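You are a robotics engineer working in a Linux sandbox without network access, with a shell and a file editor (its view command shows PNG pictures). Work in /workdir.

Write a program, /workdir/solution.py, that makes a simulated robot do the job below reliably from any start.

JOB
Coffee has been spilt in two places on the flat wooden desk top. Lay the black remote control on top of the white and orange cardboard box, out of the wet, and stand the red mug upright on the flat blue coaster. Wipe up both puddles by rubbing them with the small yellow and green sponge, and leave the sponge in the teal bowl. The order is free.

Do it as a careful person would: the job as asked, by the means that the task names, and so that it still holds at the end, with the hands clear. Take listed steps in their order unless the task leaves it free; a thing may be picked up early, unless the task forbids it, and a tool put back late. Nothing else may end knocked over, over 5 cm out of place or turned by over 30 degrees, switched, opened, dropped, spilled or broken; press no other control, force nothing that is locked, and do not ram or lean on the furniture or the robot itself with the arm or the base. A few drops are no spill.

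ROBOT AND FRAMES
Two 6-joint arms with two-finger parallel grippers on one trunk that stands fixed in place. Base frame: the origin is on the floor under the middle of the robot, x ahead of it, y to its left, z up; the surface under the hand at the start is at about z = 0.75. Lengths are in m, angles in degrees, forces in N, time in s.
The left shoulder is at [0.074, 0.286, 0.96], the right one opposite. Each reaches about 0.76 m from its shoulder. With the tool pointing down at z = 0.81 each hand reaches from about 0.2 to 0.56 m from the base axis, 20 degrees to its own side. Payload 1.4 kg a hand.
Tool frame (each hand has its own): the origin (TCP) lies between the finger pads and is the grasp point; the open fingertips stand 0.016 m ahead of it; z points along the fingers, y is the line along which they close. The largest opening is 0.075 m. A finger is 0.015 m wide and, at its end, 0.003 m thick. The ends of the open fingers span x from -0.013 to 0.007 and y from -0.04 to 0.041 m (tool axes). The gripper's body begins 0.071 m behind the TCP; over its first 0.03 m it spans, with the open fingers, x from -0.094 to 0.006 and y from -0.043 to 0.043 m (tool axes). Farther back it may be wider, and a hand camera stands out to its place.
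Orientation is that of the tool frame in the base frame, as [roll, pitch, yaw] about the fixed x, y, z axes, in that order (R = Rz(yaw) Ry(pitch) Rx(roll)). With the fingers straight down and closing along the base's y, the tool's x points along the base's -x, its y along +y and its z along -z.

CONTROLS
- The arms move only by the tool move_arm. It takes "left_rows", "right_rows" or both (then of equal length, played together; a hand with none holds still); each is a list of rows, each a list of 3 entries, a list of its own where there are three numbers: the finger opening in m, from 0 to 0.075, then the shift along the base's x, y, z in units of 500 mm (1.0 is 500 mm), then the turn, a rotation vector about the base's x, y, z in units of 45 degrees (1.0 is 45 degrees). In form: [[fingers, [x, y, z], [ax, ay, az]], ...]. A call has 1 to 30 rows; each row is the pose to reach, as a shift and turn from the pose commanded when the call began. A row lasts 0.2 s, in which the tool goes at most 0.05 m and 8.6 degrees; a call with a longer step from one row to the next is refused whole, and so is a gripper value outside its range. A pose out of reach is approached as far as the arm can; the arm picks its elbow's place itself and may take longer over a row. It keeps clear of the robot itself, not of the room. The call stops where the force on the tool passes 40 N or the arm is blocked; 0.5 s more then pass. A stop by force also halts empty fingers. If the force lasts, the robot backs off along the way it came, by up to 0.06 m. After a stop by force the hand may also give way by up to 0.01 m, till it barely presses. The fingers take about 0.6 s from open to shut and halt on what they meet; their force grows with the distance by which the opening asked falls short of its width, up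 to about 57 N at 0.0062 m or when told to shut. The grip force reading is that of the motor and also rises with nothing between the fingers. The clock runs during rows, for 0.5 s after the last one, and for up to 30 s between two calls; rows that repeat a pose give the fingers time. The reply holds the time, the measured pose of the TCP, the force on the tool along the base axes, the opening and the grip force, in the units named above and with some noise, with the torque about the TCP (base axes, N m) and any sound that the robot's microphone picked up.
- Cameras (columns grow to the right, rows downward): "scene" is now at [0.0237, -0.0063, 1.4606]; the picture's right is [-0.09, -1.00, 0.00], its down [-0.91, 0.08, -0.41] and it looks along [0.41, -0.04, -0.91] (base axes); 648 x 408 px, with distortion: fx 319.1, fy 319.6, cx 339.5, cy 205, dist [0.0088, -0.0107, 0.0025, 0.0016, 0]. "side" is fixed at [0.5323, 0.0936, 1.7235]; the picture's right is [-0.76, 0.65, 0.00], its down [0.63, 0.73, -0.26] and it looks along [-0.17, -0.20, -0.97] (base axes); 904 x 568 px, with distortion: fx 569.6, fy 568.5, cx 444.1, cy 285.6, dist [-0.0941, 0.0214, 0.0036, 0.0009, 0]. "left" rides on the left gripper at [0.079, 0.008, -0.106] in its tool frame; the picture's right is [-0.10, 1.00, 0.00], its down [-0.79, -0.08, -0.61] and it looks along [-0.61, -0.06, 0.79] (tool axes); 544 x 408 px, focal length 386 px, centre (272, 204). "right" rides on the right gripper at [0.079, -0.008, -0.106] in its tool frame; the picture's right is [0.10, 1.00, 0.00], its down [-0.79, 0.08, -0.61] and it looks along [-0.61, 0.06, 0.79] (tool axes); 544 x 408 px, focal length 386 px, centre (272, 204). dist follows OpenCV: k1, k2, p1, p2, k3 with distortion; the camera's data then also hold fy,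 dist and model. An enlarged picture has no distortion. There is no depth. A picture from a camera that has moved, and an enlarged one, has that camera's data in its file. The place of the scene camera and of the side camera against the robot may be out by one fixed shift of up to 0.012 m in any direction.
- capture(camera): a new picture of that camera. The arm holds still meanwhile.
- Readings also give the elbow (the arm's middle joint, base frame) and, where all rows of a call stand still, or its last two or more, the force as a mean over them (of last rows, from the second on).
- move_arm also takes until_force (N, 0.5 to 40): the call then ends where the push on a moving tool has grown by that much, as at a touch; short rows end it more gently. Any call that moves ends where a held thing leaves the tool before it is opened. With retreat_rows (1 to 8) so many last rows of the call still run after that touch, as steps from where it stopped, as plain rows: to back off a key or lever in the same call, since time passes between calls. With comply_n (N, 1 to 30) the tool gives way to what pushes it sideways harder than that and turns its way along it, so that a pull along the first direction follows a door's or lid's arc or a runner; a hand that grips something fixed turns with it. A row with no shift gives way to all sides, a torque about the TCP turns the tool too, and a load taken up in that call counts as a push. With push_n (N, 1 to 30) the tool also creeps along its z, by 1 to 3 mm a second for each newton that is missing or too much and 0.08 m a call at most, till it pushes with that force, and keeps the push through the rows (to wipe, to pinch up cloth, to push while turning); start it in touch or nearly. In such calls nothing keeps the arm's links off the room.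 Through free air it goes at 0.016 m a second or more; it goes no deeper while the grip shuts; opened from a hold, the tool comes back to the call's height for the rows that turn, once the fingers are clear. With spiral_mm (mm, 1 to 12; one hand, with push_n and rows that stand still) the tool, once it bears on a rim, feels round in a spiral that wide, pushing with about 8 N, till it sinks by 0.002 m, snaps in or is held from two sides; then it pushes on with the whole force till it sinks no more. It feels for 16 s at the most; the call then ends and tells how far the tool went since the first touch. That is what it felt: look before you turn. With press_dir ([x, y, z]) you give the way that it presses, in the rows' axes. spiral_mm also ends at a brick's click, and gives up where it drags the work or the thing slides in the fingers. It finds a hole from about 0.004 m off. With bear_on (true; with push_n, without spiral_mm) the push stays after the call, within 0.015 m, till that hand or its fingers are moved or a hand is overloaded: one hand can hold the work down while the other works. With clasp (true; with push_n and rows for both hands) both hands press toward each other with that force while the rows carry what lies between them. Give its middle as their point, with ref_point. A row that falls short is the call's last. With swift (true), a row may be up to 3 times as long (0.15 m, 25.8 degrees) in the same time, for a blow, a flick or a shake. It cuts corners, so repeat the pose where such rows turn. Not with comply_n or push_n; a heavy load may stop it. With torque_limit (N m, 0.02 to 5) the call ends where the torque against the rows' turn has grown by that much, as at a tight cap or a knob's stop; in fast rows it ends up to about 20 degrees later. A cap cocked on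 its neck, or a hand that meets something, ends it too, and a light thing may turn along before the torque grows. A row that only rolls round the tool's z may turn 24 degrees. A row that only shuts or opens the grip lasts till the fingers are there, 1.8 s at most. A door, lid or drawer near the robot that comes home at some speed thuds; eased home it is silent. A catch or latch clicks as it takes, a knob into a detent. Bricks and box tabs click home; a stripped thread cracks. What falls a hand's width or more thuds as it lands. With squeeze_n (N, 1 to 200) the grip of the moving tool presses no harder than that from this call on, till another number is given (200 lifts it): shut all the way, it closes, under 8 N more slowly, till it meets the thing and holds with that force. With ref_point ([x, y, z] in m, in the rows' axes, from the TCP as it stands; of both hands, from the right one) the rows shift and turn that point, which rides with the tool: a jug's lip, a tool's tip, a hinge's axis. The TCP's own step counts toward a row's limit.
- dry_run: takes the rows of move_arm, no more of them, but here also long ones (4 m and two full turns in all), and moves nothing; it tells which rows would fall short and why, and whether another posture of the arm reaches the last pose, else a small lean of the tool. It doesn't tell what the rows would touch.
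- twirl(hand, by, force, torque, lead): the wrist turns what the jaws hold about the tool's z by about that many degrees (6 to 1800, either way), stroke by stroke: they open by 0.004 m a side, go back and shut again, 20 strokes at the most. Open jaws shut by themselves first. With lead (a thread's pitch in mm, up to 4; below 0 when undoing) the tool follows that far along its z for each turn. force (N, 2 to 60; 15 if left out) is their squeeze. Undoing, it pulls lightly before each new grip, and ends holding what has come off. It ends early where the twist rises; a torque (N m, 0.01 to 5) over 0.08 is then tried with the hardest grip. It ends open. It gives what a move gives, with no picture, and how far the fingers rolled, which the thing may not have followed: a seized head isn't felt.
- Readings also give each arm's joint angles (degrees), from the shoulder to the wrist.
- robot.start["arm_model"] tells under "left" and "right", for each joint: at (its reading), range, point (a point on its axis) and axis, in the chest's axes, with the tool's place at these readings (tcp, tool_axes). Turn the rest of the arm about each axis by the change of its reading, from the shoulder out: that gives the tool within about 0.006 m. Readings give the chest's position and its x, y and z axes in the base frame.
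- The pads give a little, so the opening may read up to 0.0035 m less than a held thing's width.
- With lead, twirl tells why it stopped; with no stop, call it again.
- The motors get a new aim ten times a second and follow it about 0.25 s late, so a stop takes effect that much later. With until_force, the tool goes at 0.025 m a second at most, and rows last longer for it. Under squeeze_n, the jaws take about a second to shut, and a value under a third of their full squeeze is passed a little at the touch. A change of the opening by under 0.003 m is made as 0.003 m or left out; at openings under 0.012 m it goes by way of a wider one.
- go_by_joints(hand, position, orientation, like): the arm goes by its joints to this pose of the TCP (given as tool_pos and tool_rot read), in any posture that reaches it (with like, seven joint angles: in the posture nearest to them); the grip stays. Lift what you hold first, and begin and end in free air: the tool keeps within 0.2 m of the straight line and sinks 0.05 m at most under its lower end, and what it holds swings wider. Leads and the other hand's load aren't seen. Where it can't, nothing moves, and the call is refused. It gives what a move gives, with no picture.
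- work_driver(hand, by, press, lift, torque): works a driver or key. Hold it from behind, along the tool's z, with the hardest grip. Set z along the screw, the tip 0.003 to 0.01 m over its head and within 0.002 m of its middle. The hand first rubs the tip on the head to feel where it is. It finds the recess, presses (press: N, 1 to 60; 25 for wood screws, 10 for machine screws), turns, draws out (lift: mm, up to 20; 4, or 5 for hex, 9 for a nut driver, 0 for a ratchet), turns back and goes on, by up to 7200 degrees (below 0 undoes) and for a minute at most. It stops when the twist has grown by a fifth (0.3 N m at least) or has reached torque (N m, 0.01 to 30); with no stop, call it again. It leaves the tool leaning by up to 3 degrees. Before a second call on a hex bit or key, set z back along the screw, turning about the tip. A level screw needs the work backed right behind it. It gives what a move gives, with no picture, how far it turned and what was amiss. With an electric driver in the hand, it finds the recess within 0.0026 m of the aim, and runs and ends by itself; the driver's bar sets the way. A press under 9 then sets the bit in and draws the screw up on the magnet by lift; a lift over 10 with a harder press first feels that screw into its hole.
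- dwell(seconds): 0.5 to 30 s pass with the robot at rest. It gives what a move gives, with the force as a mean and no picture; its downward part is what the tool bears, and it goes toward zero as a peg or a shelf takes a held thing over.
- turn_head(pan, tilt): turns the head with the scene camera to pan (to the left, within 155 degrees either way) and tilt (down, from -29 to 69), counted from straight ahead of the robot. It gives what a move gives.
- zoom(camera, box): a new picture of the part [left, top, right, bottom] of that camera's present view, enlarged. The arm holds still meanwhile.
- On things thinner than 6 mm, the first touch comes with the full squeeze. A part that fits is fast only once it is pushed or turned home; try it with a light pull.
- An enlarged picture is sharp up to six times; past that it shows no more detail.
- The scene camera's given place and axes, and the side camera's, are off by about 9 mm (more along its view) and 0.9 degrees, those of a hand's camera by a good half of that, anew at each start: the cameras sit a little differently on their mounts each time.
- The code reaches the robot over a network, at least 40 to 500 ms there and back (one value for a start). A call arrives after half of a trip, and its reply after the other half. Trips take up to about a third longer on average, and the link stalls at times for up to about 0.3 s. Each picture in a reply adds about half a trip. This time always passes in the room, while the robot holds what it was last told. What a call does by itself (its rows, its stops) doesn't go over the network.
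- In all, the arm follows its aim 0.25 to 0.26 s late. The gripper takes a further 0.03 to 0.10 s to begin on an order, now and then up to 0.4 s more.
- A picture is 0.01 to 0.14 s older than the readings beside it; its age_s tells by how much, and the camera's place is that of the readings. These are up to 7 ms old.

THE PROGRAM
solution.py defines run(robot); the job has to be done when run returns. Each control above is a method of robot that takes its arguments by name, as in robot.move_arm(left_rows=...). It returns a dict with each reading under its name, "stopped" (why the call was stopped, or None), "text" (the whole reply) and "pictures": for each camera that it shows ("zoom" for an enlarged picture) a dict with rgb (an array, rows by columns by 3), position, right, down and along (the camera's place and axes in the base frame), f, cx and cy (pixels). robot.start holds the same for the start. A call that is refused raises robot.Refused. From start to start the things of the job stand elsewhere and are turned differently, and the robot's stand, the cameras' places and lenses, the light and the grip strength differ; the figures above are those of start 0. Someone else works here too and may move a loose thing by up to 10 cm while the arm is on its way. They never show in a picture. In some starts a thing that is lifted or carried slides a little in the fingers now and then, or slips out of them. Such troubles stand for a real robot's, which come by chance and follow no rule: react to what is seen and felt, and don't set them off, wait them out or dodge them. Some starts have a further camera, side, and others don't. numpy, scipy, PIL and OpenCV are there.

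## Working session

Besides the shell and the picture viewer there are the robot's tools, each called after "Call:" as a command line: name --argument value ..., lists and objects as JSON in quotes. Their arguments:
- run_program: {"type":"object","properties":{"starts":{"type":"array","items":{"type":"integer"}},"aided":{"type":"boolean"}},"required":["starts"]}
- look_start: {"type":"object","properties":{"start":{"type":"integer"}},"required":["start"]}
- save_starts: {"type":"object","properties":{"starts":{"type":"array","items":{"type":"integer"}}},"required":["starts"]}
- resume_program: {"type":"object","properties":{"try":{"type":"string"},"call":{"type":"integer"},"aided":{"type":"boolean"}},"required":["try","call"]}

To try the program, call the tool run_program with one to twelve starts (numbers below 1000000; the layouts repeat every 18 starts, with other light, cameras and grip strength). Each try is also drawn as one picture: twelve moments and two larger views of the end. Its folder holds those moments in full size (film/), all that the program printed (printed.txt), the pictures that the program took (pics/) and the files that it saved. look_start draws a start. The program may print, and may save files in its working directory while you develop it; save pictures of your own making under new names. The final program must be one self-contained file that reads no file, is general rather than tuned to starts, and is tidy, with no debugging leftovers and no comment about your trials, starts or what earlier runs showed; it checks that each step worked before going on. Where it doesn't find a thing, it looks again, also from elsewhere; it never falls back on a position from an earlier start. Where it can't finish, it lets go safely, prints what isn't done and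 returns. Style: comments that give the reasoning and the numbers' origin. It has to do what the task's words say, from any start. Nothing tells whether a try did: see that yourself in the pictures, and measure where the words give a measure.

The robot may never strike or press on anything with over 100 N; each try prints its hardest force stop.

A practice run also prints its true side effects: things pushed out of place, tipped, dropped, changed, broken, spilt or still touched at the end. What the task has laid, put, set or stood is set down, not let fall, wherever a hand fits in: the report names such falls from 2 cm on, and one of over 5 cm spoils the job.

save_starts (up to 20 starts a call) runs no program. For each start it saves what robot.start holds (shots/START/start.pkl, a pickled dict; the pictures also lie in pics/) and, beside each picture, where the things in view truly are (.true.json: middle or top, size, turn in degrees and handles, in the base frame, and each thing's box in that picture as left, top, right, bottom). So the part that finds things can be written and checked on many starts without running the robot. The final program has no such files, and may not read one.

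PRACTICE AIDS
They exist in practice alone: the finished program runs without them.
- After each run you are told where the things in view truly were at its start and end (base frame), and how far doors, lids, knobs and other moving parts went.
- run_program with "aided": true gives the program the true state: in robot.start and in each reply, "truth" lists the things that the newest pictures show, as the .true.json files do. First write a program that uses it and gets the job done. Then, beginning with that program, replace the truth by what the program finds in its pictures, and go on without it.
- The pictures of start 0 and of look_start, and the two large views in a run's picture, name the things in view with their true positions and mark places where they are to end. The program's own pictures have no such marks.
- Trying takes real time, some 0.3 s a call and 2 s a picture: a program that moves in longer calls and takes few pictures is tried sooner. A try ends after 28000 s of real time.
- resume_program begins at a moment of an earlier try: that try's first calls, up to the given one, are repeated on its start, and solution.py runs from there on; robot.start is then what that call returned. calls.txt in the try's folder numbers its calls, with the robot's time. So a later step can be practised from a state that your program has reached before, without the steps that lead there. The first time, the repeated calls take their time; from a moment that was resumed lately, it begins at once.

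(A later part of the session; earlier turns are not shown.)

```bash
cd /workdir; ls; wc -l src/*.py; cat src/a_head.py src/b_vision.py
```

```text
__pycache__
dev
pics
runs
shots
solution.py
src
src_v13
start0
   51 src/a_head.py
  395 src/b_vision.py
  354 src/c_arm.py
  130 src/d_desk.py
  165 src/e_plan.py
  315 src/f_job.py
 1410 total
"""Tidy the desk: mug onto the coaster, remote onto the box, wipe up, sponge into the bowl."""
import itertools
import re
from collections import Counter
from dataclasses import dataclass, replace

import cv2
import numpy as np
from scipy.ndimage import map_coordinates
from scipy.optimize import least_squares
from scipy.spatial.transform import Rotation

UP = np.array([0.0, 0.0, 1.0])
DESK_Z = 0.75                  # top of the desk
MAT_Z = 0.753                  # top of the black desk mat
WORK_X = (0.18, 0.82)          # the part of the desk where the things of the job are sought
WORK_Y = (-0.50, 0.45)
OPEN = 0.075                   # widest opening of the fingers


class Setback(Exception):
    """A step did not work out; the hand is put in order and the desk looked over again."""


def turn(vector):
    """Rotation matrix for a rotation vector in degrees."""
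    return Rotation.from_rotvec(vector, degrees=True).as_matrix()


def turn_between(start, end):
    """Rotation vector (degrees, base axes) that takes one orientation to another."""
    return Rotation.from_matrix(end @ start.T).as_rotvec(degrees=True)


def along(yaw):
    """Level unit vector that points to the given yaw."""
    return np.array([np.cos(np.radians(yaw)), np.sin(np.radians(yaw)), 0.0])


def bearing(vector):
    return np.degrees(np.arctan2(vector[1], vector[0]))


def wrap(angle, period=360.0):
    return (angle + period / 2) % period - period / 2


def level_gap(a, b):
    """Distance between two points as seen from above."""
    return float(np.hypot(a[0] - b[0], a[1] - b[1]))


# ------------------------------------------------------------------------------ the things

@dataclass(frozen=True)
class Shape:
    """An upright block with rounded corners, known by its looks. Sizes are measured, in m."""
    looks: str                 # one or more kinds of evidence, see View.evidence
    length: float
    width: float
    height: float
    corner: float
    bevel: float = 0.0         # how much is cut off its level edges

    @property
    def is_round(self):
        return self.corner >= self.length / 2

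    def ring(self, z, inset=0.0):
        """The block's level section at height z, in its own axes."""
        radius = max(self.corner - inset, 0.0)
        a, b = self.length / 2 - inset - radius, self.width / 2 - inset - radius
        steps = np.linspace(0, 90, 9 if self.is_round else 4)
        return np.array([(sx * a, sy * b, z) + radius * along(90 * quarter + step)
                         for quarter, (sx, sy) in enumerate([(1, 1), (-1, 1), (-1, -1), (1, -1)])
                         for step in steps])


MUG = Shape("red", 0.078, 0.078, 0.095, 0.039)
COASTER = Shape("blue", 0.110, 0.090, 0.014, 0.001, 0.001)
BOX = Shape("carton", 0.170, 0.095, 0.060, 0.001)
REMOTE = Shape("dark smooth", 0.180, 0.040, 0.018, 0.007, 0.004)
BOWL = Shape("teal", 0.132, 0.132, 0.041, 0.066)
SPONGE = Shape("foam", 0.094, 0.064, 0.032, 0.006, 0.002)
SPONGE_ON_EDGE = Shape("foam", 0.094, 0.032, 0.064, 0.004, 0.002)
WALLET = Shape("leather", 0.105, 0.080, 0.014, 0.006, 0.002)
# Middle line of the mug's handle: (distance from the mug's axis, height).
HANDLE = np.array([(0.048, 0.081), (0.060, 0.081), (0.070, 0.070), (0.072, 0.055),
                   (0.066, 0.040), (0.050, 0.028)])
HANDLE_RADIUS = 0.008


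@dataclass
class Thing:
    """A shape at a place. For the mug, yaw is the way its handle points."""
    shape: Shape
    foot: np.ndarray           # middle of its underside
    yaw: float = 0.0
    support: float = 0.0       # share of its outline that the picture bore out

    @property
    def top(self):
        return self.foot[2] + self.shape.height

    def place(self, own):
        return own @ turn(self.yaw * UP).T + self.foot

    def own(self, points):
        return (points - self.foot) @ turn(self.yaw * UP)

    def shifted(self, shift):
        return replace(self, foot=self.foot + shift)

    def corners(self):
        s = self.shape
        return self.place(np.vstack([s.ring(0, s.bevel), s.ring(s.bevel),
                                     s.ring(s.height - s.bevel), s.ring(s.height, s.bevel)]))

    def handle(self):
        return self.place(np.c_[HANDLE[:, 0], np.zeros(len(HANDLE)), HANDLE[:, 1]])

    def balls(self):
        """Its surface as balls (x, y, z, r), close enough together to keep it off other things."""
        s = self.shape
        line = s.ring(0)
        ends = np.cumsum(np.linalg.norm(line - np.roll(line, 1, axis=0), axis=1))
        marks = np.arange(0, ends[-1], 0.015)
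        ring = np.stack([np.interp(marks, ends, line[:, k], period=ends[-1]) for k in range(3)], axis=1)
        points = self.place(np.vstack([ring + z * UP for z in np.linspace(0, s.height, 3)]))
        balls = np.c_[points, np.zeros(len(points))]
        return np.vstack([balls, np.c_[self.handle(), np.full(len(HANDLE), HANDLE_RADIUS)]]) if s is MUG else balls

    def covers(self, point, margin=0.0):
        """Whether a point lies over the thing, at least a margin within its outline."""
        s, own = self.shape, np.abs(self.own(point))
        if s.is_round:
            return np.hypot(own[0], own[1]) < s.corner - margin
        return own[0] < s.length / 2 - margin and own[1] < s.width / 2 - margin

    def handle_gap(self, points):
        return np.linalg.norm(points[:, None] - self.handle(), axis=2).min(axis=1) - HANDLE_RADIUS

    def gap(self, points):
        """Distance of each point from the thing; below zero inside it."""
        s, own = self.shape, self.own(points)
        flat = np.abs(own[..., :2]) - (s.length / 2 - s.corner, s.width / 2 - s.corner)
        side = (np.linalg.norm(np.maximum(flat, 0), axis=-1)
                + np.minimum(flat.max(axis=-1), 0) - s.corner)
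        above = own[..., 2] - s.height
        gap = np.hypot(np.maximum(side, 0), np.maximum(above, 0)) + np.minimum(np.maximum(side, above), 0)
        return np.minimum(gap, self.handle_gap(points)) if s is MUG else gap

    def border(self, view):
        """Closed line in space round the part of the thing that shows its colour."""
        if self.shape is BOWL:         # its outer wall mirrors the desk, so only the rim counts
            return self.place(BOWL.ring(BOWL.height))
        if self.shape is not MUG:
            corners = self.corners()
            hull = cv2.convexHull(view.project(corners).astype(np.float32), returnPoints=False)
            return corners[hull.ravel()]
        # The mug is white inside, so only the near half of its wall is red.
        radius = MUG.corner
        half = np.degrees(np.arccos(min(radius / max(level_gap(view.pos, self.foot), 1e-3), 0.9)))
        arc = np.array([along(bearing(view.pos - self.foot) + a) for a in np.linspace(-half, half, 19)])
        return self.foot + np.vstack([arc * (radius - 0.002) + 0.002 * UP,
                                      arc[-1] * radius + 0.012 * UP,
                                      arc[-1] * radius + (MUG.height - 0.002) * UP,
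                                      arc[-2:0:-1] * (radius - 0.001) + MUG.height * UP,
                                      arc[0] * radius + (MUG.height - 0.002) * UP,
                                      arc[0] * radius + 0.012 * UP])


# ------------------------------------------------------------------------------ seeing

class View:
    """A picture without distortion (a hand's, or an enlarged one) and where it was taken from."""

    def __init__(self, picture):
        self.rgb = picture["rgb"]
        self.size = np.array(self.rgb.shape[1::-1])
        self.f = picture["f"]
        self.centre = np.array([picture["cx"], picture["cy"]]) - 0.5    # counted in pixel middles
        self.pos = np.array(picture["position"], float)
        self.axes = Rotation.from_matrix(
            np.array([picture["right"], picture["down"], picture["along"]]).T).as_matrix()
        self.hidden = np.zeros(self.rgb.shape[:2], np.uint8)            # where something is in the way
        smooth = cv2.GaussianBlur(self.rgb.astype(np.float32) / 255, (0, 0), 0.8)
        self.hue, self.sat, self.val = cv2.split(cv2.cvtColor(smooth, cv2.COLOR_RGB2HSV))

    def project(self, points):
        own = (points - self.pos) @ self.axes
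        return own[..., :2] / np.maximum(own[..., 2:], 0.01) * self.f + self.centre

    def on_level(self, pixels, z):
        """Where the pixels' rays meet the level plane at height z."""
        flat = (np.asarray(pixels, float) - self.centre) / self.f
        rays = np.concatenate([flat, np.ones_like(flat[..., :1])], axis=-1) @ self.axes.T
        return self.pos + rays * (z - self.pos[2]) / np.minimum(rays[..., 2:], -1e-3)

    def scale(self, point):
        """Pixels per metre at a point."""
        return self.f / max((point - self.pos) @ self.axes[:, 2], 0.03)

    def cover(self, points, margin=0):
        """Mask of the pixels that the points' hull takes up, widened by a margin in pixels."""
        hull = cv2.convexHull(np.clip(self.project(points), -3000, 3000).round().astype(np.int32))
        mask = cv2.fillConvexPoly(np.zeros_like(self.hidden), hull, 1)
        return cv2.polylines(mask, [hull], True, 1, 2 * margin + 1)

    def hide(self, points, margin=3):
        self.hidden |= self.cover(points, margin)

    def sees(self, pixels):
        inside = np.all((pixels > 2) & (pixels < self.size - 3), axis=-1)
        return inside & (pick(self.hidden, pixels) == 0)

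    def evidence(self, colour):
        """A map that is higher by about 1 on a thing of this colour than around it.

        The bounds lie well outside the spread of hue and saturation that light and
        cameras cause, and between the colours that are alike (mug and wallet, box and
        coffee, bowl and coaster).
        """
        hue, sat, val = self.hue, self.sat, self.val
        if colour == "dark":           # the remote is at least three times darker than wood or box
            return -np.log(val + 0.06) / np.log(3.0)
        if colour == "smooth":         # on the mat it is no darker, but has less than half of its grain
            log = np.log(self.rgb.mean(axis=2, dtype=np.float32) + 8)
            grain = np.abs(cv2.GaussianBlur(log, (0, 0), 0.8) - cv2.GaussianBlur(log, (0, 0), 1.6))
            grain = cv2.erode(cv2.blur(grain, (7, 7)), np.ones((11, 11), np.uint8))
            dark = (val < 0.35) & (sat < 0.35) & (self.hidden == 0)
            smooth = dark & (grain < 0.5 * np.percentile(np.r_[grain[dark], 0.0], 60))
            return 0.7 * cv2.morphologyEx(smooth.astype(np.float32), cv2.MORPH_CLOSE, np.ones((7, 7)))

        def tint(low, high, least_sat, least_val):
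            return ((hue - low) % 360 < high - low) & (sat > least_sat) & (val > least_val)

        if colour == "deep red":
            mask = tint(-15, 11, 0.62, 0.12)
        elif colour == "red":          # toward its outline the glaze mirrors the room and pales
            mask = tint(-15, 11, 0.27, 0.12)
        elif colour == "key":
            mask = tint(-20, 12, 0.42, 0.15)
        elif colour == "blue":
            mask = tint(204, 240, 0.25, 0.30)
        elif colour == "teal":
            mask = tint(160, 203, 0.18, 0.10)
        elif colour == "foam":         # green, yellow, or yellow that is washed out by glare
            mask = tint(75, 165, 0.18, 0.08) | tint(40, 75, 0.35, 0.12) | tint(48, 75, 0.15, 0.85)
        elif colour == "leather":
            mask = tint(-20, 15, 0.28, 0.06) & (sat < 0.66) & (val < 0.6)
        elif colour == "coffee":
            mask = tint(14, 39, 0.50, 0.06) & (val < 0.62)
        elif colour == "orange":
            mask = tint(14, 42, 0.50, 0.55)
        else:                          # carton: orange or white
            mask = tint(14, 42, 0.50, 0.45) | ((sat < 0.14) & (val > 0.42))
        return mask.astype(np.float32)


def pick(image, pixels):
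    """Values of an image at the nearest pixels."""
    u = np.clip(np.rint(pixels[..., 0]).astype(int), 0, image.shape[1] - 1)
    v = np.clip(np.rint(pixels[..., 1]).astype(int), 0, image.shape[0] - 1)
    return image[v, u]


def outline(view, thing, count=120):
    """Points evenly spread along a thing's border in the picture, and their outward normals."""
    line = thing.border(view)
    line = np.vstack([line, line[:1]])
    pixels = view.project(line)
    sides = np.diff(pixels, axis=0)
    length = np.linalg.norm(sides, axis=1) + 1e-9
    ends = np.cumsum(np.linalg.norm(np.diff(line, axis=0), axis=1) + 1e-9)
    marks = (np.arange(count) + 0.5) / count * ends[-1]
    index = np.searchsorted(ends, marks)
    points = np.stack([np.interp(marks, np.r_[0, ends], line[:, k]) for k in range(3)], axis=1)
    sense = np.sign(cv2.contourArea(pixels.astype(np.float32), oriented=True))
    normals = (sense * np.c_[sides[:, 1], -sides[:, 0]] / length[:, None])[index]
    if thing.shape is MUG:             # no edge shows where the handle, red as well, is in the way
        handle = thing.handle()
        handle = handle[(handle - thing.foot) @ along(bearing(thing.foot - view.pos)) < MUG.corner]
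        apart = np.linalg.norm(view.project(points)[:, None] - view.project(handle), axis=2)
        free = np.all(apart > 1.5 * HANDLE_RADIUS * view.scale(thing.foot), axis=1)
        return points[free], normals[free]
    return points, normals


def share_in_view(view, thing):
    return view.sees(view.project(outline(view, thing)[0])).mean()


def trace_edges(contrast, pixels, normals, reach):
    """Along each normal, the best step within reach: its place and its strength from 0 to 1."""
    offsets = np.arange(-reach, reach + 0.1, 0.5)
    spots = pixels + offsets[:, None, None] * normals
    steps = np.clip(contrast(spots, normals), 0, None)
    best = (steps * (1 - 0.3 * np.abs(offsets[:, None]) / reach)).argmax(axis=0)
    near = np.abs(offsets[:, None] - offsets[best]) <= 3
    weights = steps ** 2 * near + 1e-9
    shift = (weights * offsets[:, None]).sum(axis=0) / weights.sum(axis=0)
    return pixels + shift[:, None] * normals, np.minimum(steps[best, np.arange(len(best))], 1.0)


def sample(image, pixels):
    return map_coordinates(image, [pixels[..., 1], pixels[..., 0]], order=1, mode="nearest")


def softened(miss, limit):
    """Misses that count less and less beyond the limit, so that stray edges do no harm."""
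    return miss / np.sqrt(1 + (miss / limit) ** 2)


def search(view, guess, span, yaws, rise=0.0):
    """Slide, turn and raise the guess over a grid, and keep the place where its outline fits best."""
    step = 0.004
    depth = max(step * view.scale(guess.foot), 2.0)
    maps = [cv2.GaussianBlur(view.evidence(kind), (0, 0), depth / 2) for kind in guess.shape.looks.split()]
    shifts = np.array(list(itertools.product(*(np.arange(-far, far + step / 2, step) for far in (span, span, rise)))))
    best, best_score = guess, -np.inf
    for yaw in yaws:
        points, normals = outline(view, replace(guess, yaw=yaw), 60)
        pixels = view.project(points + shifts[:, None])
        steps = np.max([pick(each, pixels - depth * normals) - pick(each, pixels + depth * normals)
                        for each in maps], axis=0)
        # An edge that should show and doesn't counts against a place; of equals, the nearest wins.
        score = ((np.clip(steps, -1, 1) - 0.3) * view.sees(pixels)).mean(axis=1) - np.linalg.norm(shifts, axis=1) / 2
        if score.max() > best_score:
            best_score = score.max()
            best = replace(guess, foot=guess.foot + shifts[score.argmax()], yaw=yaw)
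    return best


def refine(view, guess, slack=0.05, twist=20.0, rise=0.0, lean=0.0, pivot=None):
    """Fit a thing's outline to the edges in the picture.

    slack (m), twist (degrees) and rise (m) say how unsure the guess's place, yaw and height
    are. A hand's camera leans by some degrees more than it reads; with lean (degrees) and a
    pivot (the TCP) that is fitted too, so that the result is right relative to the fingers.
    Returns the thing and the lean as a rotation vector.
    """
    maps = [view.evidence(kind) for kind in guess.shape.looks.split()]
    spread = np.array([slack, slack, rise, 0.0 if guess.shape.is_round else twist, lean, lean])
    pivot = guess.foot if pivot is None else pivot

    def contrast(spots, normals):
        return np.max([sample(each, spots - 2 * normals) - sample(each, spots + 2 * normals) for each in maps], axis=0)

    def posed(state):
        change = state * spread
        thing = replace(guess, foot=guess.foot + change[:3], yaw=guess.yaw + change[3])
        return thing, np.r_[change[4:], 0.0]

    def shown(points, tip):
        return view.project((points - pivot) @ turn(tip) + pivot)

    state = np.zeros(6)
    wide = max(0.007 * view.scale(guess.foot), 5.0)
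    for reach in (wide, wide, wide * 0.6, 5.0, 4.0):
        thing, tip = posed(state)
        points, normals = outline(view, thing)
        own = thing.own(points)
        edges, strength = trace_edges(contrast, shown(points, tip), normals, reach)
        weight = strength * view.sees(edges) * (strength > 0.3)

        def misses(state):
            thing, tip = posed(state)
            return ((shown(thing.place(own), tip) - edges) * normals).sum(axis=1)

        # Neighbouring edge points err together, so each counts as if it were 3 px uncertain.
        state = least_squares(
            lambda s: np.r_[weight * softened(misses(s), reach / 2) / 3, s], state).x
    thing, tip = posed(state)
    borne_out = (weight > 0) & (np.abs(misses(state)) < max(2.0, wide / 4))
    visible = view.sees(shown(thing.place(own), tip))
    thing.support = borne_out.sum() / max(visible.sum(), len(own) / 3)
    return thing, tip


def blobs(view, mask, z, least_area, most_area=1.0):
    """Patches of a mask over the work area, largest first, each as its points at height z.

    Streaks, such as the mat's green hem, are left out: a patch has to be at least half as
    wide as a square of the least area.
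    """
    width = max(int(0.55 * np.sqrt(least_area) * view.scale(view.on_level(view.centre, z))) | 1, 3)
    mask = (mask > 0.5).astype(np.uint8) & (1 - view.hidden)
    mask = cv2.morphologyEx(mask, cv2.MORPH_OPEN, np.ones((width, width), np.uint8))
    count, labels, stats, middles = cv2.connectedComponentsWithStats(mask)
    found = []
    for k in np.argsort(-stats[1:, cv2.CC_STAT_AREA]) + 1:
        middle = view.on_level(middles[k], z)
        area = stats[k, cv2.CC_STAT_AREA] / view.scale(middle) ** 2
        if (least_area <= area <= most_area and WORK_X[0] < middle[0] < WORK_X[1]
                and WORK_Y[0] < middle[1] < WORK_Y[1]):
            found.append(view.on_level(np.argwhere(labels == k)[:, ::-1], z))
    return found


def seek(view, guess, span, twist=90.0):
    """The best fit within a span (m) and a twist (degrees) of the guess."""
    steps = 0 if guess.shape.is_round else int(twist / 7.5)
    return refine(view, search(view, guess, span, guess.yaw + 7.5 * np.arange(-steps, steps + 1)))[0]


def find(view, shape, z):
    """The best fit of a shape that stands at height z, sought round the patches of its colour."""
    level = z + shape.height / 2
    if shape is REMOTE:     # by its red key, or as a smooth dark patch, should it lie keys down
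        seeds = [(patch, 0.08) for patch in blobs(view, view.evidence("key"), level, 3e-5, 3e-4)[:4]]
        seeds += [(patch, 0.03) for patch in blobs(view, view.evidence("smooth"), level, 1.5e-3, 1.1e-2)[:3]]
    elif shape is BOX:      # white is everywhere, so by its orange end
        seeds = [(patch, 0.07) for patch in blobs(view, view.evidence("orange"), level, 5e-4)[:3]]
    else:
        colour = "deep red" if shape is MUG else shape.looks
        seeds = [(patch, 0.04) for patch in blobs(view, view.evidence(colour), level, 3e-4)[:3]]
    fits = [seek(view, Thing(shape, np.r_[patch.mean(axis=0)[:2], z]), span) for patch, span in seeds]
    if shape is REMOTE:     # much else is dark and has straight edges, so it has to show nearly whole
        fits = [fit for fit in fits if fit.support * share_in_view(view, fit) > 0.62]
    return max(fits, key=lambda thing: thing.support, default=Thing(shape, np.zeros(3)))


def in_line(view, thing, z):
    """The thing as standing at another height along the same line of sight."""
    half = thing.shape.height / 2
    return replace(thing, foot=view.on_level(view.project(thing.foot + half * UP), z + half) - half * UP)


def at_level(view, thing, z):
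    """The thing fitted anew as standing at another height."""
    return seek(view, in_line(view, thing, z), 0.012, 0.0)


def find_handle(view, mug):
    """Turn the mug to where most of its handle falls on red outside of its body."""
    red = cv2.GaussianBlur(view.evidence("red"), (0, 0), 1.5)
    body = view.cover(mug.corners(), 2)
    yaws = np.arange(-180.0, 180.0, 4.0)
    scores = []
    for yaw in yaws:
        pixels = view.project(replace(mug, yaw=yaw).handle())
        scores.append(((pick(red, pixels) - 0.3) * (pick(body, pixels) == 0)).sum())
    scores = np.convolve(np.tile(scores, 3), np.ones(3), "same")[len(yaws):2 * len(yaws)]
    return replace(mug, yaw=float(yaws[scores.argmax()]))
```

```bash
cd /workdir; cat src/c_arm.py src/d_desk.py
```

```text
# ------------------------------------------------------------------------------ the arms

@dataclass(frozen=True)
class Pose:
    """A place of the TCP. The fingers point down, leaning forward by tilt toward heading."""
    pos: np.ndarray
    heading: float
    tilt: float

    @property
    def axes(self):
        return turn(self.heading * UP) @ turn([0, -self.tilt, 0]) @ np.diag([-1.0, 1.0, -1.0])

    def shifted(self, shift):
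        return replace(self, pos=self.pos + shift)

    def at_height(self, z):
        return replace(self, pos=np.r_[self.pos[:2], z])


@dataclass(frozen=True)
class Hold:
    """How a thing sits in the fingers."""
    name: str
    shape: Shape
    foot: np.ndarray           # from the TCP: ahead along the heading, to the left, up
    yaw: float                 # from the heading
    tilt: float
    opening: float             # of the fingers before taking it and after letting go
    aside: float = 0.0         # how far to the left of the grip the open fingers come down

    def thing_at(self, pose):
        return Thing(self.shape, pose.pos + turn(pose.heading * UP) @ self.foot, pose.heading + self.yaw)

    def pose_for(self, foot, heading):
        return Pose(foot - turn(heading * UP) @ self.foot, heading, self.tilt)


# A finger, measured in the hands' own pictures: at each z of the tool, the x of its
# slanted edge and its thickness. Its straight edge lies at x = 0.006.
FINGER_Z = np.array([0.016, 0.008, 0.0, -0.010, -0.020, -0.030, -0.040, -0.055])
FINGER_X = np.array([-0.0046, -0.0126, -0.0193, -0.0257, -0.0322, -0.0385, -0.047, -0.066])
FINGER_THICK = np.array([0.0027, 0.0033, 0.0042, 0.0055, 0.0087, 0.013, 0.017, 0.021])
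TIP_DROP = 0.016               # the fingertips lie this far below the TCP, at any tilt used here
WRIST_LINK = 0.074
LEAST_BEND = 22.0              # with a straighter elbow, neither place nor force is read truly
# Folded up, the hand meets its own upper arm: the wrist's pitch, and the most that the elbow
# may then read (both in degrees, as dry_run tells them).
FOLD = ((-24, -5, 16, 20, 27, 35, 49, 73, 88), (175, 169, 163, 157, 151, 145, 139, 133, 130))


def finger(side, width):
    """Corner points of one finger in the tool's axes."""
    return np.array([(x, side * (width / 2 + out), z)
                     for z, slant, thick in zip(FINGER_Z, FINGER_X, FINGER_THICK)
                     for x in (0.006, slant) for out in (0.0, thick)])


def finger_edges(width):
    """The lines along which a hand's camera sees the fingers end, in the tool's axes."""
    lines = []
    for side in (-1, 1):
        z = np.linspace(0.014, -0.022, 20)
        lines.append(np.c_[np.interp(-z, -FINGER_Z, FINGER_X), np.full(20, side * width / 2), z])
        z = np.linspace(0.015, -0.038, 24)
        lines.append(np.c_[np.interp(-z, [-0.016, 0.0], [0.004, 0.006]),
                           side * (width / 2 + np.interp(-z, -FINGER_Z, FINGER_THICK)), z])
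        lines.append(np.array([(0.003, side * (width / 2 + out), 0.016) for out in (0.0008, 0.002)]))
    return lines


class Arm:
    """One arm: its reach, its soft joints and its hand's camera."""

    def __init__(self, robot, side):
        self.robot, self.side = robot, side
        self.outward = 1.0 if side == "left" else -1.0
        model = robot.start["arm_model"][side]
        joints = np.array(model["point"]) + robot.start["chest position"]
        self.base, shoulder, _, elbow, wrist = joints[:5]
        self.shoulder_z, self.shoulder_out = shoulder[2], level_gap(shoulder, self.base)
        self.upper, self.fore = np.linalg.norm(elbow - shoulder), np.linalg.norm(wrist - elbow)
        self.read(robot.start)
        # Rows count from the pose last commanded, so that pose is kept as the aim. The trim
        # is how far the aim has to lie off the wanted pose to make up for sag and friction.
        self.aim_pos, self.aim_axes = self.pos, self.axes
        self.pose = Pose(self.pos, bearing(-self.axes[:, 0]), 0.0)
        self.trim_pos, self.trim_turn = np.zeros(3), np.zeros(3)
        self.opening = OPEN
        self.mount = np.zeros(6)       # error of the camera's mount: shift (m) and turn (degrees)
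        self.offset = np.zeros(3)      # where this hand finds things, less where the head sees them
        self.load = None               # the Hold of what it has taken up
        self.taken_from = None

    def read(self, reply):
        self.pos = np.array(reply[self.side + "_tool_pos"], float)
        self.axes = Rotation.from_euler("xyz", reply[self.side + "_tool_rot"], degrees=True).as_matrix()
        self.width = reply[self.side + "_width"]
        self.squeeze = reply[self.side + "_gripper_force"]
        self.elbow = np.array(reply[self.side + "_elbow"], float)

    # -- reach and room

    def wrist(self, pos, axes):
        """The wrist's pitch joint, the way from it toward the hand, and the way the arm points."""
        # From the arm model: the last two axes cross here, WRIST_LINK beyond the pitch joint.
        centre = pos + axes @ (-0.044, 0.0, -0.166)
        out = along(bearing(centre - self.base))
        link = out * (axes[:, 2] @ out) + UP * axes[2, 2]
        link /= np.linalg.norm(link)
        return centre - WRIST_LINK * link, link, out

    def drawn_in(self, pos, axes):
        """The place, drawn toward the shoulder if need be so that the elbow stays bent."""
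        wrist, _, out = self.wrist(pos, axes)
        longest_squared = (self.upper ** 2 + self.fore ** 2
                           + 2 * self.upper * self.fore * np.cos(np.radians(LEAST_BEND)))
        farthest = self.shoulder_out + np.sqrt(longest_squared - (wrist[2] - self.shoulder_z) ** 2)
        return pos - out * max((wrist - self.base) @ out - farthest, 0.0)

    def posture(self, pose):
        """The margin (degrees) to the nearest end of a joint, and balls (x, y, z, r) round the wrist."""
        axes = pose.axes
        wrist, link, out = self.wrist(pose.pos, axes)
        centre, across = wrist + WRIST_LINK * link, np.cross(UP, out)
        ahead, high = (wrist - self.base) @ out - self.shoulder_out, wrist[2] - self.shoulder_z
        cosine = (ahead ** 2 + high ** 2 - self.upper ** 2 - self.fore ** 2) / (2 * self.upper * self.fore)
        bend = np.arccos(np.clip(cosine, -1, 1))
        lift = np.arctan2(ahead, high) - np.arctan2(self.fore * np.sin(bend),
                                                    self.upper + self.fore * np.cos(bend))
        elbow = np.degrees(bend) + 13.75                   # the elbow reads 13.75 when straight
        pitch = 180 - np.degrees(np.arctan2(link @ out, -link[2]) + lift) - elbow
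        front = np.cross(link, across)
        roll = np.degrees(np.arctan2(axes[:, 1] @ front, axes[:, 1] @ np.cross(front, axes[:, 2])))
        sway = np.degrees(np.arcsin(axes[:, 2] @ across))
        # Near full stretch a degree of the elbow is worth under a millimetre of reach, so it counts half.
        margin = min((np.degrees(bend) - LEAST_BEND) / 2, np.interp(pitch, *FOLD) - elbow, 88 - abs(pitch),
                     88 - abs(sway), 118 - abs(roll), 88 + np.degrees(lift),
                     (level_gap(centre, self.base) - 0.10) * 500)
        balls = np.array([np.r_[centre, 0.035], np.r_[centre + 0.055 * front, 0.037], np.r_[wrist, 0.045]])
        return margin, balls

    def body(self, pose, width):
        """The hand and wrist at a pose as balls (x, y, z, r): (fingers, all the rest)."""
        fingers = np.vstack([finger(-1, width), finger(1, width)])
        rest = np.array([(x, y, -0.076, 0.005) for x in (0.006, -0.094) for y in (-0.043, 0.043)]
                        + [(x, 0.008 * self.outward, -0.117, r)
                           for x, r in ((0.0, 0.01), (0.03, 0.008), (0.055, 0.008), (0.081, 0.017))])
        axes = pose.axes
        rest[:, :3] = rest[:, :3] @ axes.T + pose.pos
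        return (np.c_[fingers @ axes.T + pose.pos, np.zeros(len(fingers))],
                np.vstack([rest, self.posture(pose)[1]]))

    def hide_in(self, view):
        """Mark the arm where it stands in the way of the head's camera."""
        fingers, rest = self.body(self.pose, self.width)
        hand, camera, (centre, front, wrist) = rest[:4], rest[4:8], rest[8:]
        elbow = np.r_[self.elbow, 0.055]
        shoulder = np.r_[self.base[:2], self.shoulder_z, 0.06]
        ring = np.array([along(yaw) for yaw in range(0, 360, 30)]) @ view.axes.T
        for part in (fingers[:32], fingers[32:], camera, [*hand, centre, front],
                     [front, wrist], [wrist, elbow], [elbow, shoulder]):
            view.hide(np.vstack([ball[:3] + (ball[3] + 0.008) * ring for ball in part]) - self.offset, 0)

    def facing(self, pos, heading):
        """The heading, counted so that it lies within half a turn of the arm's own direction."""
        own = bearing(pos - self.base)
        return own + wrap(heading - own)

    def polar(self, pose):
        """A pose as the arm sees it: its swing, radius and height, its heading from the swing, its tilt."""
        swing = bearing(pose.pos - self.base)
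        return np.array([swing, level_gap(pose.pos, self.base), pose.pos[2], pose.heading - swing, pose.tilt])

    def from_polar(self, swing, radius, z, heading, tilt):
        return Pose(self.base + radius * along(swing), swing + heading, tilt).at_height(z)

    def course(self, start, end, pace):
        """Poses about pace metres apart that lead to the end. They swing round the shoulder, and so stay in reach."""
        turning = np.hypot(end.heading - start.heading, end.tilt - start.tilt)
        rows = int(max(np.linalg.norm(end.pos - start.pos) / pace, turning / min(pace * 300, 7.0))) + 1
        return [self.from_polar(*mix) for mix in np.linspace(self.polar(start), self.polar(end), rows + 1)[1:]]

    # -- moving

    def play(self, poses):
        """Command poses, one a row, with the trim added."""
        trim = turn(self.trim_turn)
        aims = [(self.drawn_in(pose.pos + self.trim_pos, trim @ pose.axes), trim @ pose.axes) for pose in poses]
        for _ in range(60):
            # Short calls keep every row's turn well below half a turn, where it would be ambiguous.
            aims = self.within_limits(aims)
            aims = aims[self.send(aims[:20]):]
            if not aims:
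                self.pose = poses[-1]
                return
        self.halt("it is stopped again and again")

    def within_limits(self, aims):
        """The same way, with rows put in where a step is over the robot's 0.05 m or 8.6 degrees."""
        rows, last = [], (self.aim_pos, self.aim_axes)
        for pos, axes in aims:
            twist = turn_between(last[1], axes)
            parts = int(max(np.linalg.norm(pos - last[0]) / 0.048, np.linalg.norm(twist) / 8.2)) + 1
            rows += [(last[0] + (pos - last[0]) * k / parts, turn(twist * k / parts) @ last[1])
                     for k in range(1, parts + 1)]
            last = pos, axes
        return rows

    def send(self, aims):
        """One call of the robot. Returns how many of the rows are done."""
        rows = [[float(self.opening), ((pos - self.aim_pos) / 0.5).tolist(),
                 (turn_between(self.aim_axes, axes) / 45).tolist()] for pos, axes in aims]
        try:
            reply = self.robot.move_arm(**{self.side + "_rows": rows})
        except self.robot.Refused as refusal:
            self.halt(refusal)
        self.read(reply)
        stop = reply["stopped"] or ("out of reach" if "out of reach" in reply["text"] else None)
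        if not stop:
            self.aim_pos, self.aim_axes = aims[-1]
            return len(aims)
        # After a stop, or a row that fell short, the robot takes the place that it got to as its command.
        came_from = self.aim_pos
        self.aim_pos, self.aim_axes = self.pos, self.axes
        row = re.search(r"row (\d+)", stop)
        # A soft thing that gives in the grip can pass for lost; the grip itself knows better.
        if row and "left the tool" in stop and (self.holds() or self.opening > self.width + 0.003):
            return int(row.group(1)) - 1
        if "blocked" in stop and len(aims) > 1:            # don't stay leaning on whatever it is
            back = came_from - self.pos
            self.send([(self.pos + back * min(0.04 / (np.linalg.norm(back) + 1e-6), 1.0), self.axes)])
        self.halt(stop)

    def halt(self, reason):
        self.pose = Pose(self.pos, self.facing(self.pos, bearing(self.axes[:, 1]) - 90),
                         np.degrees(np.arccos(np.clip(-self.axes[2, 2], -1, 1))))
        self.drop_trim()
        raise Setback(f"the {self.side} arm was stopped: {reason}")

    def check_aim(self):
        """Empty and in free air the hand rests within 8 mm of its aim; if not, the aim was lost track of."""
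        if np.linalg.norm(self.pos - self.aim_pos) > 0.008:
            self.aim_pos, self.aim_axes = self.pos, self.axes
            self.play([self.pose])

    def carried(self):
        """The held thing, where the head should see it by the readings."""
        return self.load.thing_at(replace(self.pose, pos=self.pos - self.offset))

    def holds(self):
        """Whether the fingers press on something: empty, they shut fully or read next to no force."""
        return self.width > 0.003 and self.squeeze > 2.0

    def move(self, end, pace=0.03):
        self.play(self.course(self.pose, end, pace))

    def make_up(self):
        """The soft joints stop short of the aim, most of all under a load; add what is missing to the trim."""
        self.trim_pos = self.trim_pos + self.pose.pos - self.pos
        self.trim_turn = self.trim_turn + turn_between(self.axes, self.pose.axes)
        self.play([self.pose])

    def sink(self, floor, give, step):
        """Go straight down to a height, or until something bears the hand. Returns whether it does.

        All joints keep turning the same way, so their friction drags the hand by the same
        amount at each step; making up for it keeps the hand on its line within a millimetre.
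        The force reading is mostly that friction, but the arm is a spring of about 0.45 N/mm:
        a lag behind the aim that has grown by give (m) tells of a touch.
        """
        top = self.aim_pos[2]
        free = 0.010                   # friction alone never holds the hand up by more
        while self.pos[2] > floor + 0.001:
            self.trim_pos = self.trim_pos + np.clip(self.pose.pos - self.pos, -0.008, 0.008) * (1, 1, 0)
            self.play([self.pose.shifted(-np.clip(self.pos[2] - floor, 0.002, step) * UP)])
            lag = self.pos - self.aim_pos
            if top - self.aim_pos[2] > 0.012:      # by now the friction has built up
                free = min(free, lag[2])
            if lag[2] > free + give or np.linalg.norm(lag[:2]) > 0.024:
                return True
        return False

    def relax(self, press):
        """Aim at the very place where the hand is, so that it doesn't spring when it lets go."""
        self.drop_trim()
        self.play([replace(self.pose, pos=self.pos - press * UP)])

    def drop_trim(self):
        self.trim_pos, self.trim_turn = np.zeros(3), np.zeros(3)

    def set_opening(self, opening):
        self.opening = opening
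        self.play([self.pose] * 2)

    # -- the hand's camera

    def take(self):
        return View(self.robot.capture(camera=self.side)["pictures"][self.side])

    def look(self, lean=(0.0, 0.0, 0.0)):
        """A picture from the hand, with the fingers marked and its mount and lean put right."""
        view = self.take()
        view.pos = view.pos + view.axes @ self.mount[:3]
        view.axes = view.axes @ turn(self.mount[3:])
        for side in (-1, 1):
            points = finger(side, self.width) @ self.axes.T + self.pos
            view.hide(points[:20], 5)
            view.hide(points[16:], 5)
        view.pos, view.axes = self.pos + turn(lean) @ (view.pos - self.pos), turn(lean) @ view.axes
        return view

    def calibrate(self, shots):
        """Find how the camera sits on its mount, from where the open fingers show in its pictures.

        A shot is (view, TCP, tool axes). The fingers stay put while the background changes,
        so the mean of the pictures' edges shows them alone.
        """
        view, pos, axes = shots[0]
        lines = [(line @ axes.T + pos - view.pos) @ view.axes for line in finger_edges(OPEN)]
        logs = [cv2.GaussianBlur(np.log(shot[0].rgb.astype(np.float32) + 12), (0, 0), 1.0) for shot in shots]

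        def shown(points, shift):
            moved = points - shift
            return moved[..., :2] / moved[..., 2:] * view.f + view.centre

        def contrast(spots, normals):
            steps = [np.linalg.norm(pick(log, spots + 1.5 * normals) - pick(log, spots - 1.5 * normals), axis=-1)
                     for log in logs]
            return np.mean(np.tanh(np.array(steps) / 0.5), axis=0)

        tangents = np.vstack([np.gradient(shown(line, 0.0), axis=0) for line in lines])
        normals = tangents[:, ::-1] * (1, -1) / np.linalg.norm(tangents, axis=1, keepdims=True)
        points = np.vstack(lines)
        # The mount is out by about 3 mm across the view and 6 mm along it: search four times as far.
        across = np.arange(-0.012, 0.0121, 0.0008)
        best, best_score = np.zeros(3), -1.0
        for depth in np.arange(-0.026, 0.0261, 0.0015):
            shifts = np.array([(x, y, depth) for x in across for y in across])
            score = contrast(shown(points, shifts[:, None]), normals).mean(axis=1)
            if score.max() > best_score:
                best, best_score = shifts[score.argmax()], score.max()
        edges, strength = trace_edges(contrast, shown(points, best), normals, 3.0)
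        spread = np.array([0.004, 0.004, 0.008, 0.3, 0.3, 0.3])

        def misses(state):
            mount = state * spread
            miss = ((shown((points - mount[:3]) @ turn(mount[3:]), 0.0) - edges) * normals).sum(axis=1)
            return np.r_[strength * softened(miss, 1.5), state]

        self.mount = least_squares(misses, np.r_[best, 0, 0, 0] / spread).x * spread
        return best_score



# ------------------------------------------------------------------------------ the desk

SURE = 0.4                     # a thing counts as found where this much of its outline is borne out
NAMES = {"mug", "coaster", "remote", "box", "sponge", "bowl", "wallet"}
SPONGE_IN_BOWL = 0.012         # the bowl's curved wall keeps the sponge this high above the desk
# The robot's own black platform ends at x = 0.15 and stands up to 0.12 m above the desk.
PLATFORM = Thing(Shape("", 0.60, 0.96, 0.12, 0.001), np.array([-0.15, 0.0, DESK_Z]))


class Desk:
    """The things and the coffee, as the head's camera sees them."""

    def __init__(self, robot, arms):
        self.robot, self.arms = robot, arms
        self.nearer = 0.0      # how much nearer to the desk the camera is than it reads
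        self.things = {}
        self.puddles = []      # each as points on the desk, as it was before any wiping
        robot.turn_head(pan=0.0, tilt=58.0)
        self.whole = View(robot.capture(camera="scene")["pictures"]["scene"])

    def picture(self, middle, reach):
        """An enlarged picture of what lies within reach (m) of a point, with the arms marked."""
        half = reach * self.whole.scale(middle) * self.whole.size / self.whole.size[1]
        half = np.minimum(half, self.whole.size / 2)
        centre = np.clip(self.whole.project(middle), half, self.whole.size - half)
        box = [int(round(edge)) for edge in np.r_[centre - half, centre + half]]
        view = View(self.robot.zoom(camera="scene", box=box)["pictures"]["zoom"])
        view.pos = view.pos + self.nearer * self.whole.axes[:, 2]
        view.hide(PLATFORM.corners() + (0.025, 0, 0))
        for arm in self.arms:
            arm.hide_in(view)
        return view

    def overview(self):
        return self.picture(np.array([0.46, -0.02, DESK_Z]), 0.29)

    def calibrate(self):
        """The camera's distance is out by up to 2 cm, which the size of box and bowl shows."""
        view = self.overview()
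        misses = []
        for shape, z in ((BOX, MAT_Z), (BOWL, DESK_Z)):
            thing = find(view, shape, z)
            if thing.support > SURE:
                sized = refine(view, thing, rise=0.02)[0]
                misses.append((sized.foot[2] - z) / -self.whole.axes[2, 2])
        self.nearer = float(np.clip(np.mean(misses), -0.03, 0.03)) if misses else 0.0

    def sight(self, view):
        """The things that a picture shows, by name."""
        found = {}

        def note(name, *fits):
            best = max(fits, key=lambda thing: thing.support)
            if name in self.things:
                # Partly hidden, a thing can fit wrongly; so it stays where it was while that is borne out.
                kept = refine(view, self.things[name], slack=0.0, twist=0.0)[0]
                best = kept if kept.support > min(0.65, best.support - 0.1) else best
            if best.support > SURE:
                found[name] = best
            return found.get(name, self.things.get(name))

        def lies_on(fit, base, z):
            return base and base.covers(in_line(view, fit, z).foot)

        def placed(fit):
            """Remote and sponge are so low that what shows in line with box or bowl must lie there."""
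            for base, z in ((box, MAT_Z + BOX.height), (bowl, DESK_Z + SPONGE_IN_BOWL)):
                if lies_on(fit, base, z):
                    return at_level(view, fit, z)
            return fit

        box, bowl = note("box", find(view, BOX, MAT_Z)), note("bowl", find(view, BOWL, DESK_Z))
        note("wallet", find(view, WALLET, DESK_Z))
        note("remote", placed(find(view, REMOTE, DESK_Z)))
        note("sponge", *(placed(find(view, shape, DESK_Z)) for shape in (SPONGE, SPONGE_ON_EDGE)))
        mug = refine(view, find_handle(view, find(view, MUG, MAT_Z)))[0]
        mug = note("mug", mug, placed(mug))                        # it may also stand behind the box
        for name in {"mug", "box"} & set(found):
            view.hide(found[name].corners())
        coaster = note("coaster", find(view, COASTER, MAT_Z))
        if "mug" in found and lies_on(mug, coaster, MAT_Z + COASTER.height) and mug.foot[2] < coaster.top:
            found["mug"] = in_line(view, mug, coaster.top)
        return found

    def survey(self, view=None, names=NAMES):
        """Look the desk over. What doesn't show keeps its last place; returns the names of what does."""
        view = view or self.overview()
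        for arm in self.arms:
            if arm.load:
                view.hide(arm.carried().balls()[:, :3], 6)
                names = names - {arm.load.name}
        found = {name: thing for name, thing in self.sight(view).items() if name in names}
        self.things.update(found)
        return set(found)

    def has_changed(self, name):
        """Whether a new survey shows something moved, or the named thing gone from its place."""
        before, view = dict(self.things), self.overview()
        seen = self.survey(view)
        if name not in seen and share_in_view(view, before[name]) > 0.6:
            return True
        return any(level_gap(before[other].foot, self.things[other].foot) > 0.012 for other in seen & set(before))

    def bare(self, view):
        """The picture with all things marked, so that only the open desk is left."""
        for thing in self.things.values():
            view.hide(thing.balls()[:, :3], 4)
        return view

    def find_puddles(self):
        """The two patches of coffee colour that have pale wood all round them."""
        view = self.bare(self.overview())
        rated = []
        for patch in blobs(view, view.evidence("coffee"), DESK_Z, 4e-4, 0.015):
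            ring = view.project(patch.mean(axis=0) + (np.ptp(patch, axis=0).max() / 2 + 0.012)
                                * np.array([along(yaw) for yaw in range(0, 360, 10)]))
            wood = view.sees(ring) & (pick(view.sat, ring) < 0.4) & (pick(view.val, ring) > 0.3)
            if wood.mean() > 0.5:
                rated.append((wood.mean() * len(patch), patch))
        self.puddles = [patch for _, patch in sorted(rated, key=lambda entry: -entry[0])[:2]]

    def still_wet(self, puddle):
        """The points round a puddle's place that show coffee, down to a thin film."""
        middle = puddle.mean(axis=0)
        view = self.bare(self.picture(middle, 0.09))
        near = view.cover(puddle, int(0.03 * view.scale(middle))) > 0
        patches = blobs(view, view.evidence("coffee") * near, DESK_Z, 8e-6)
        return np.vstack(patches + [np.zeros((0, 3))])
```

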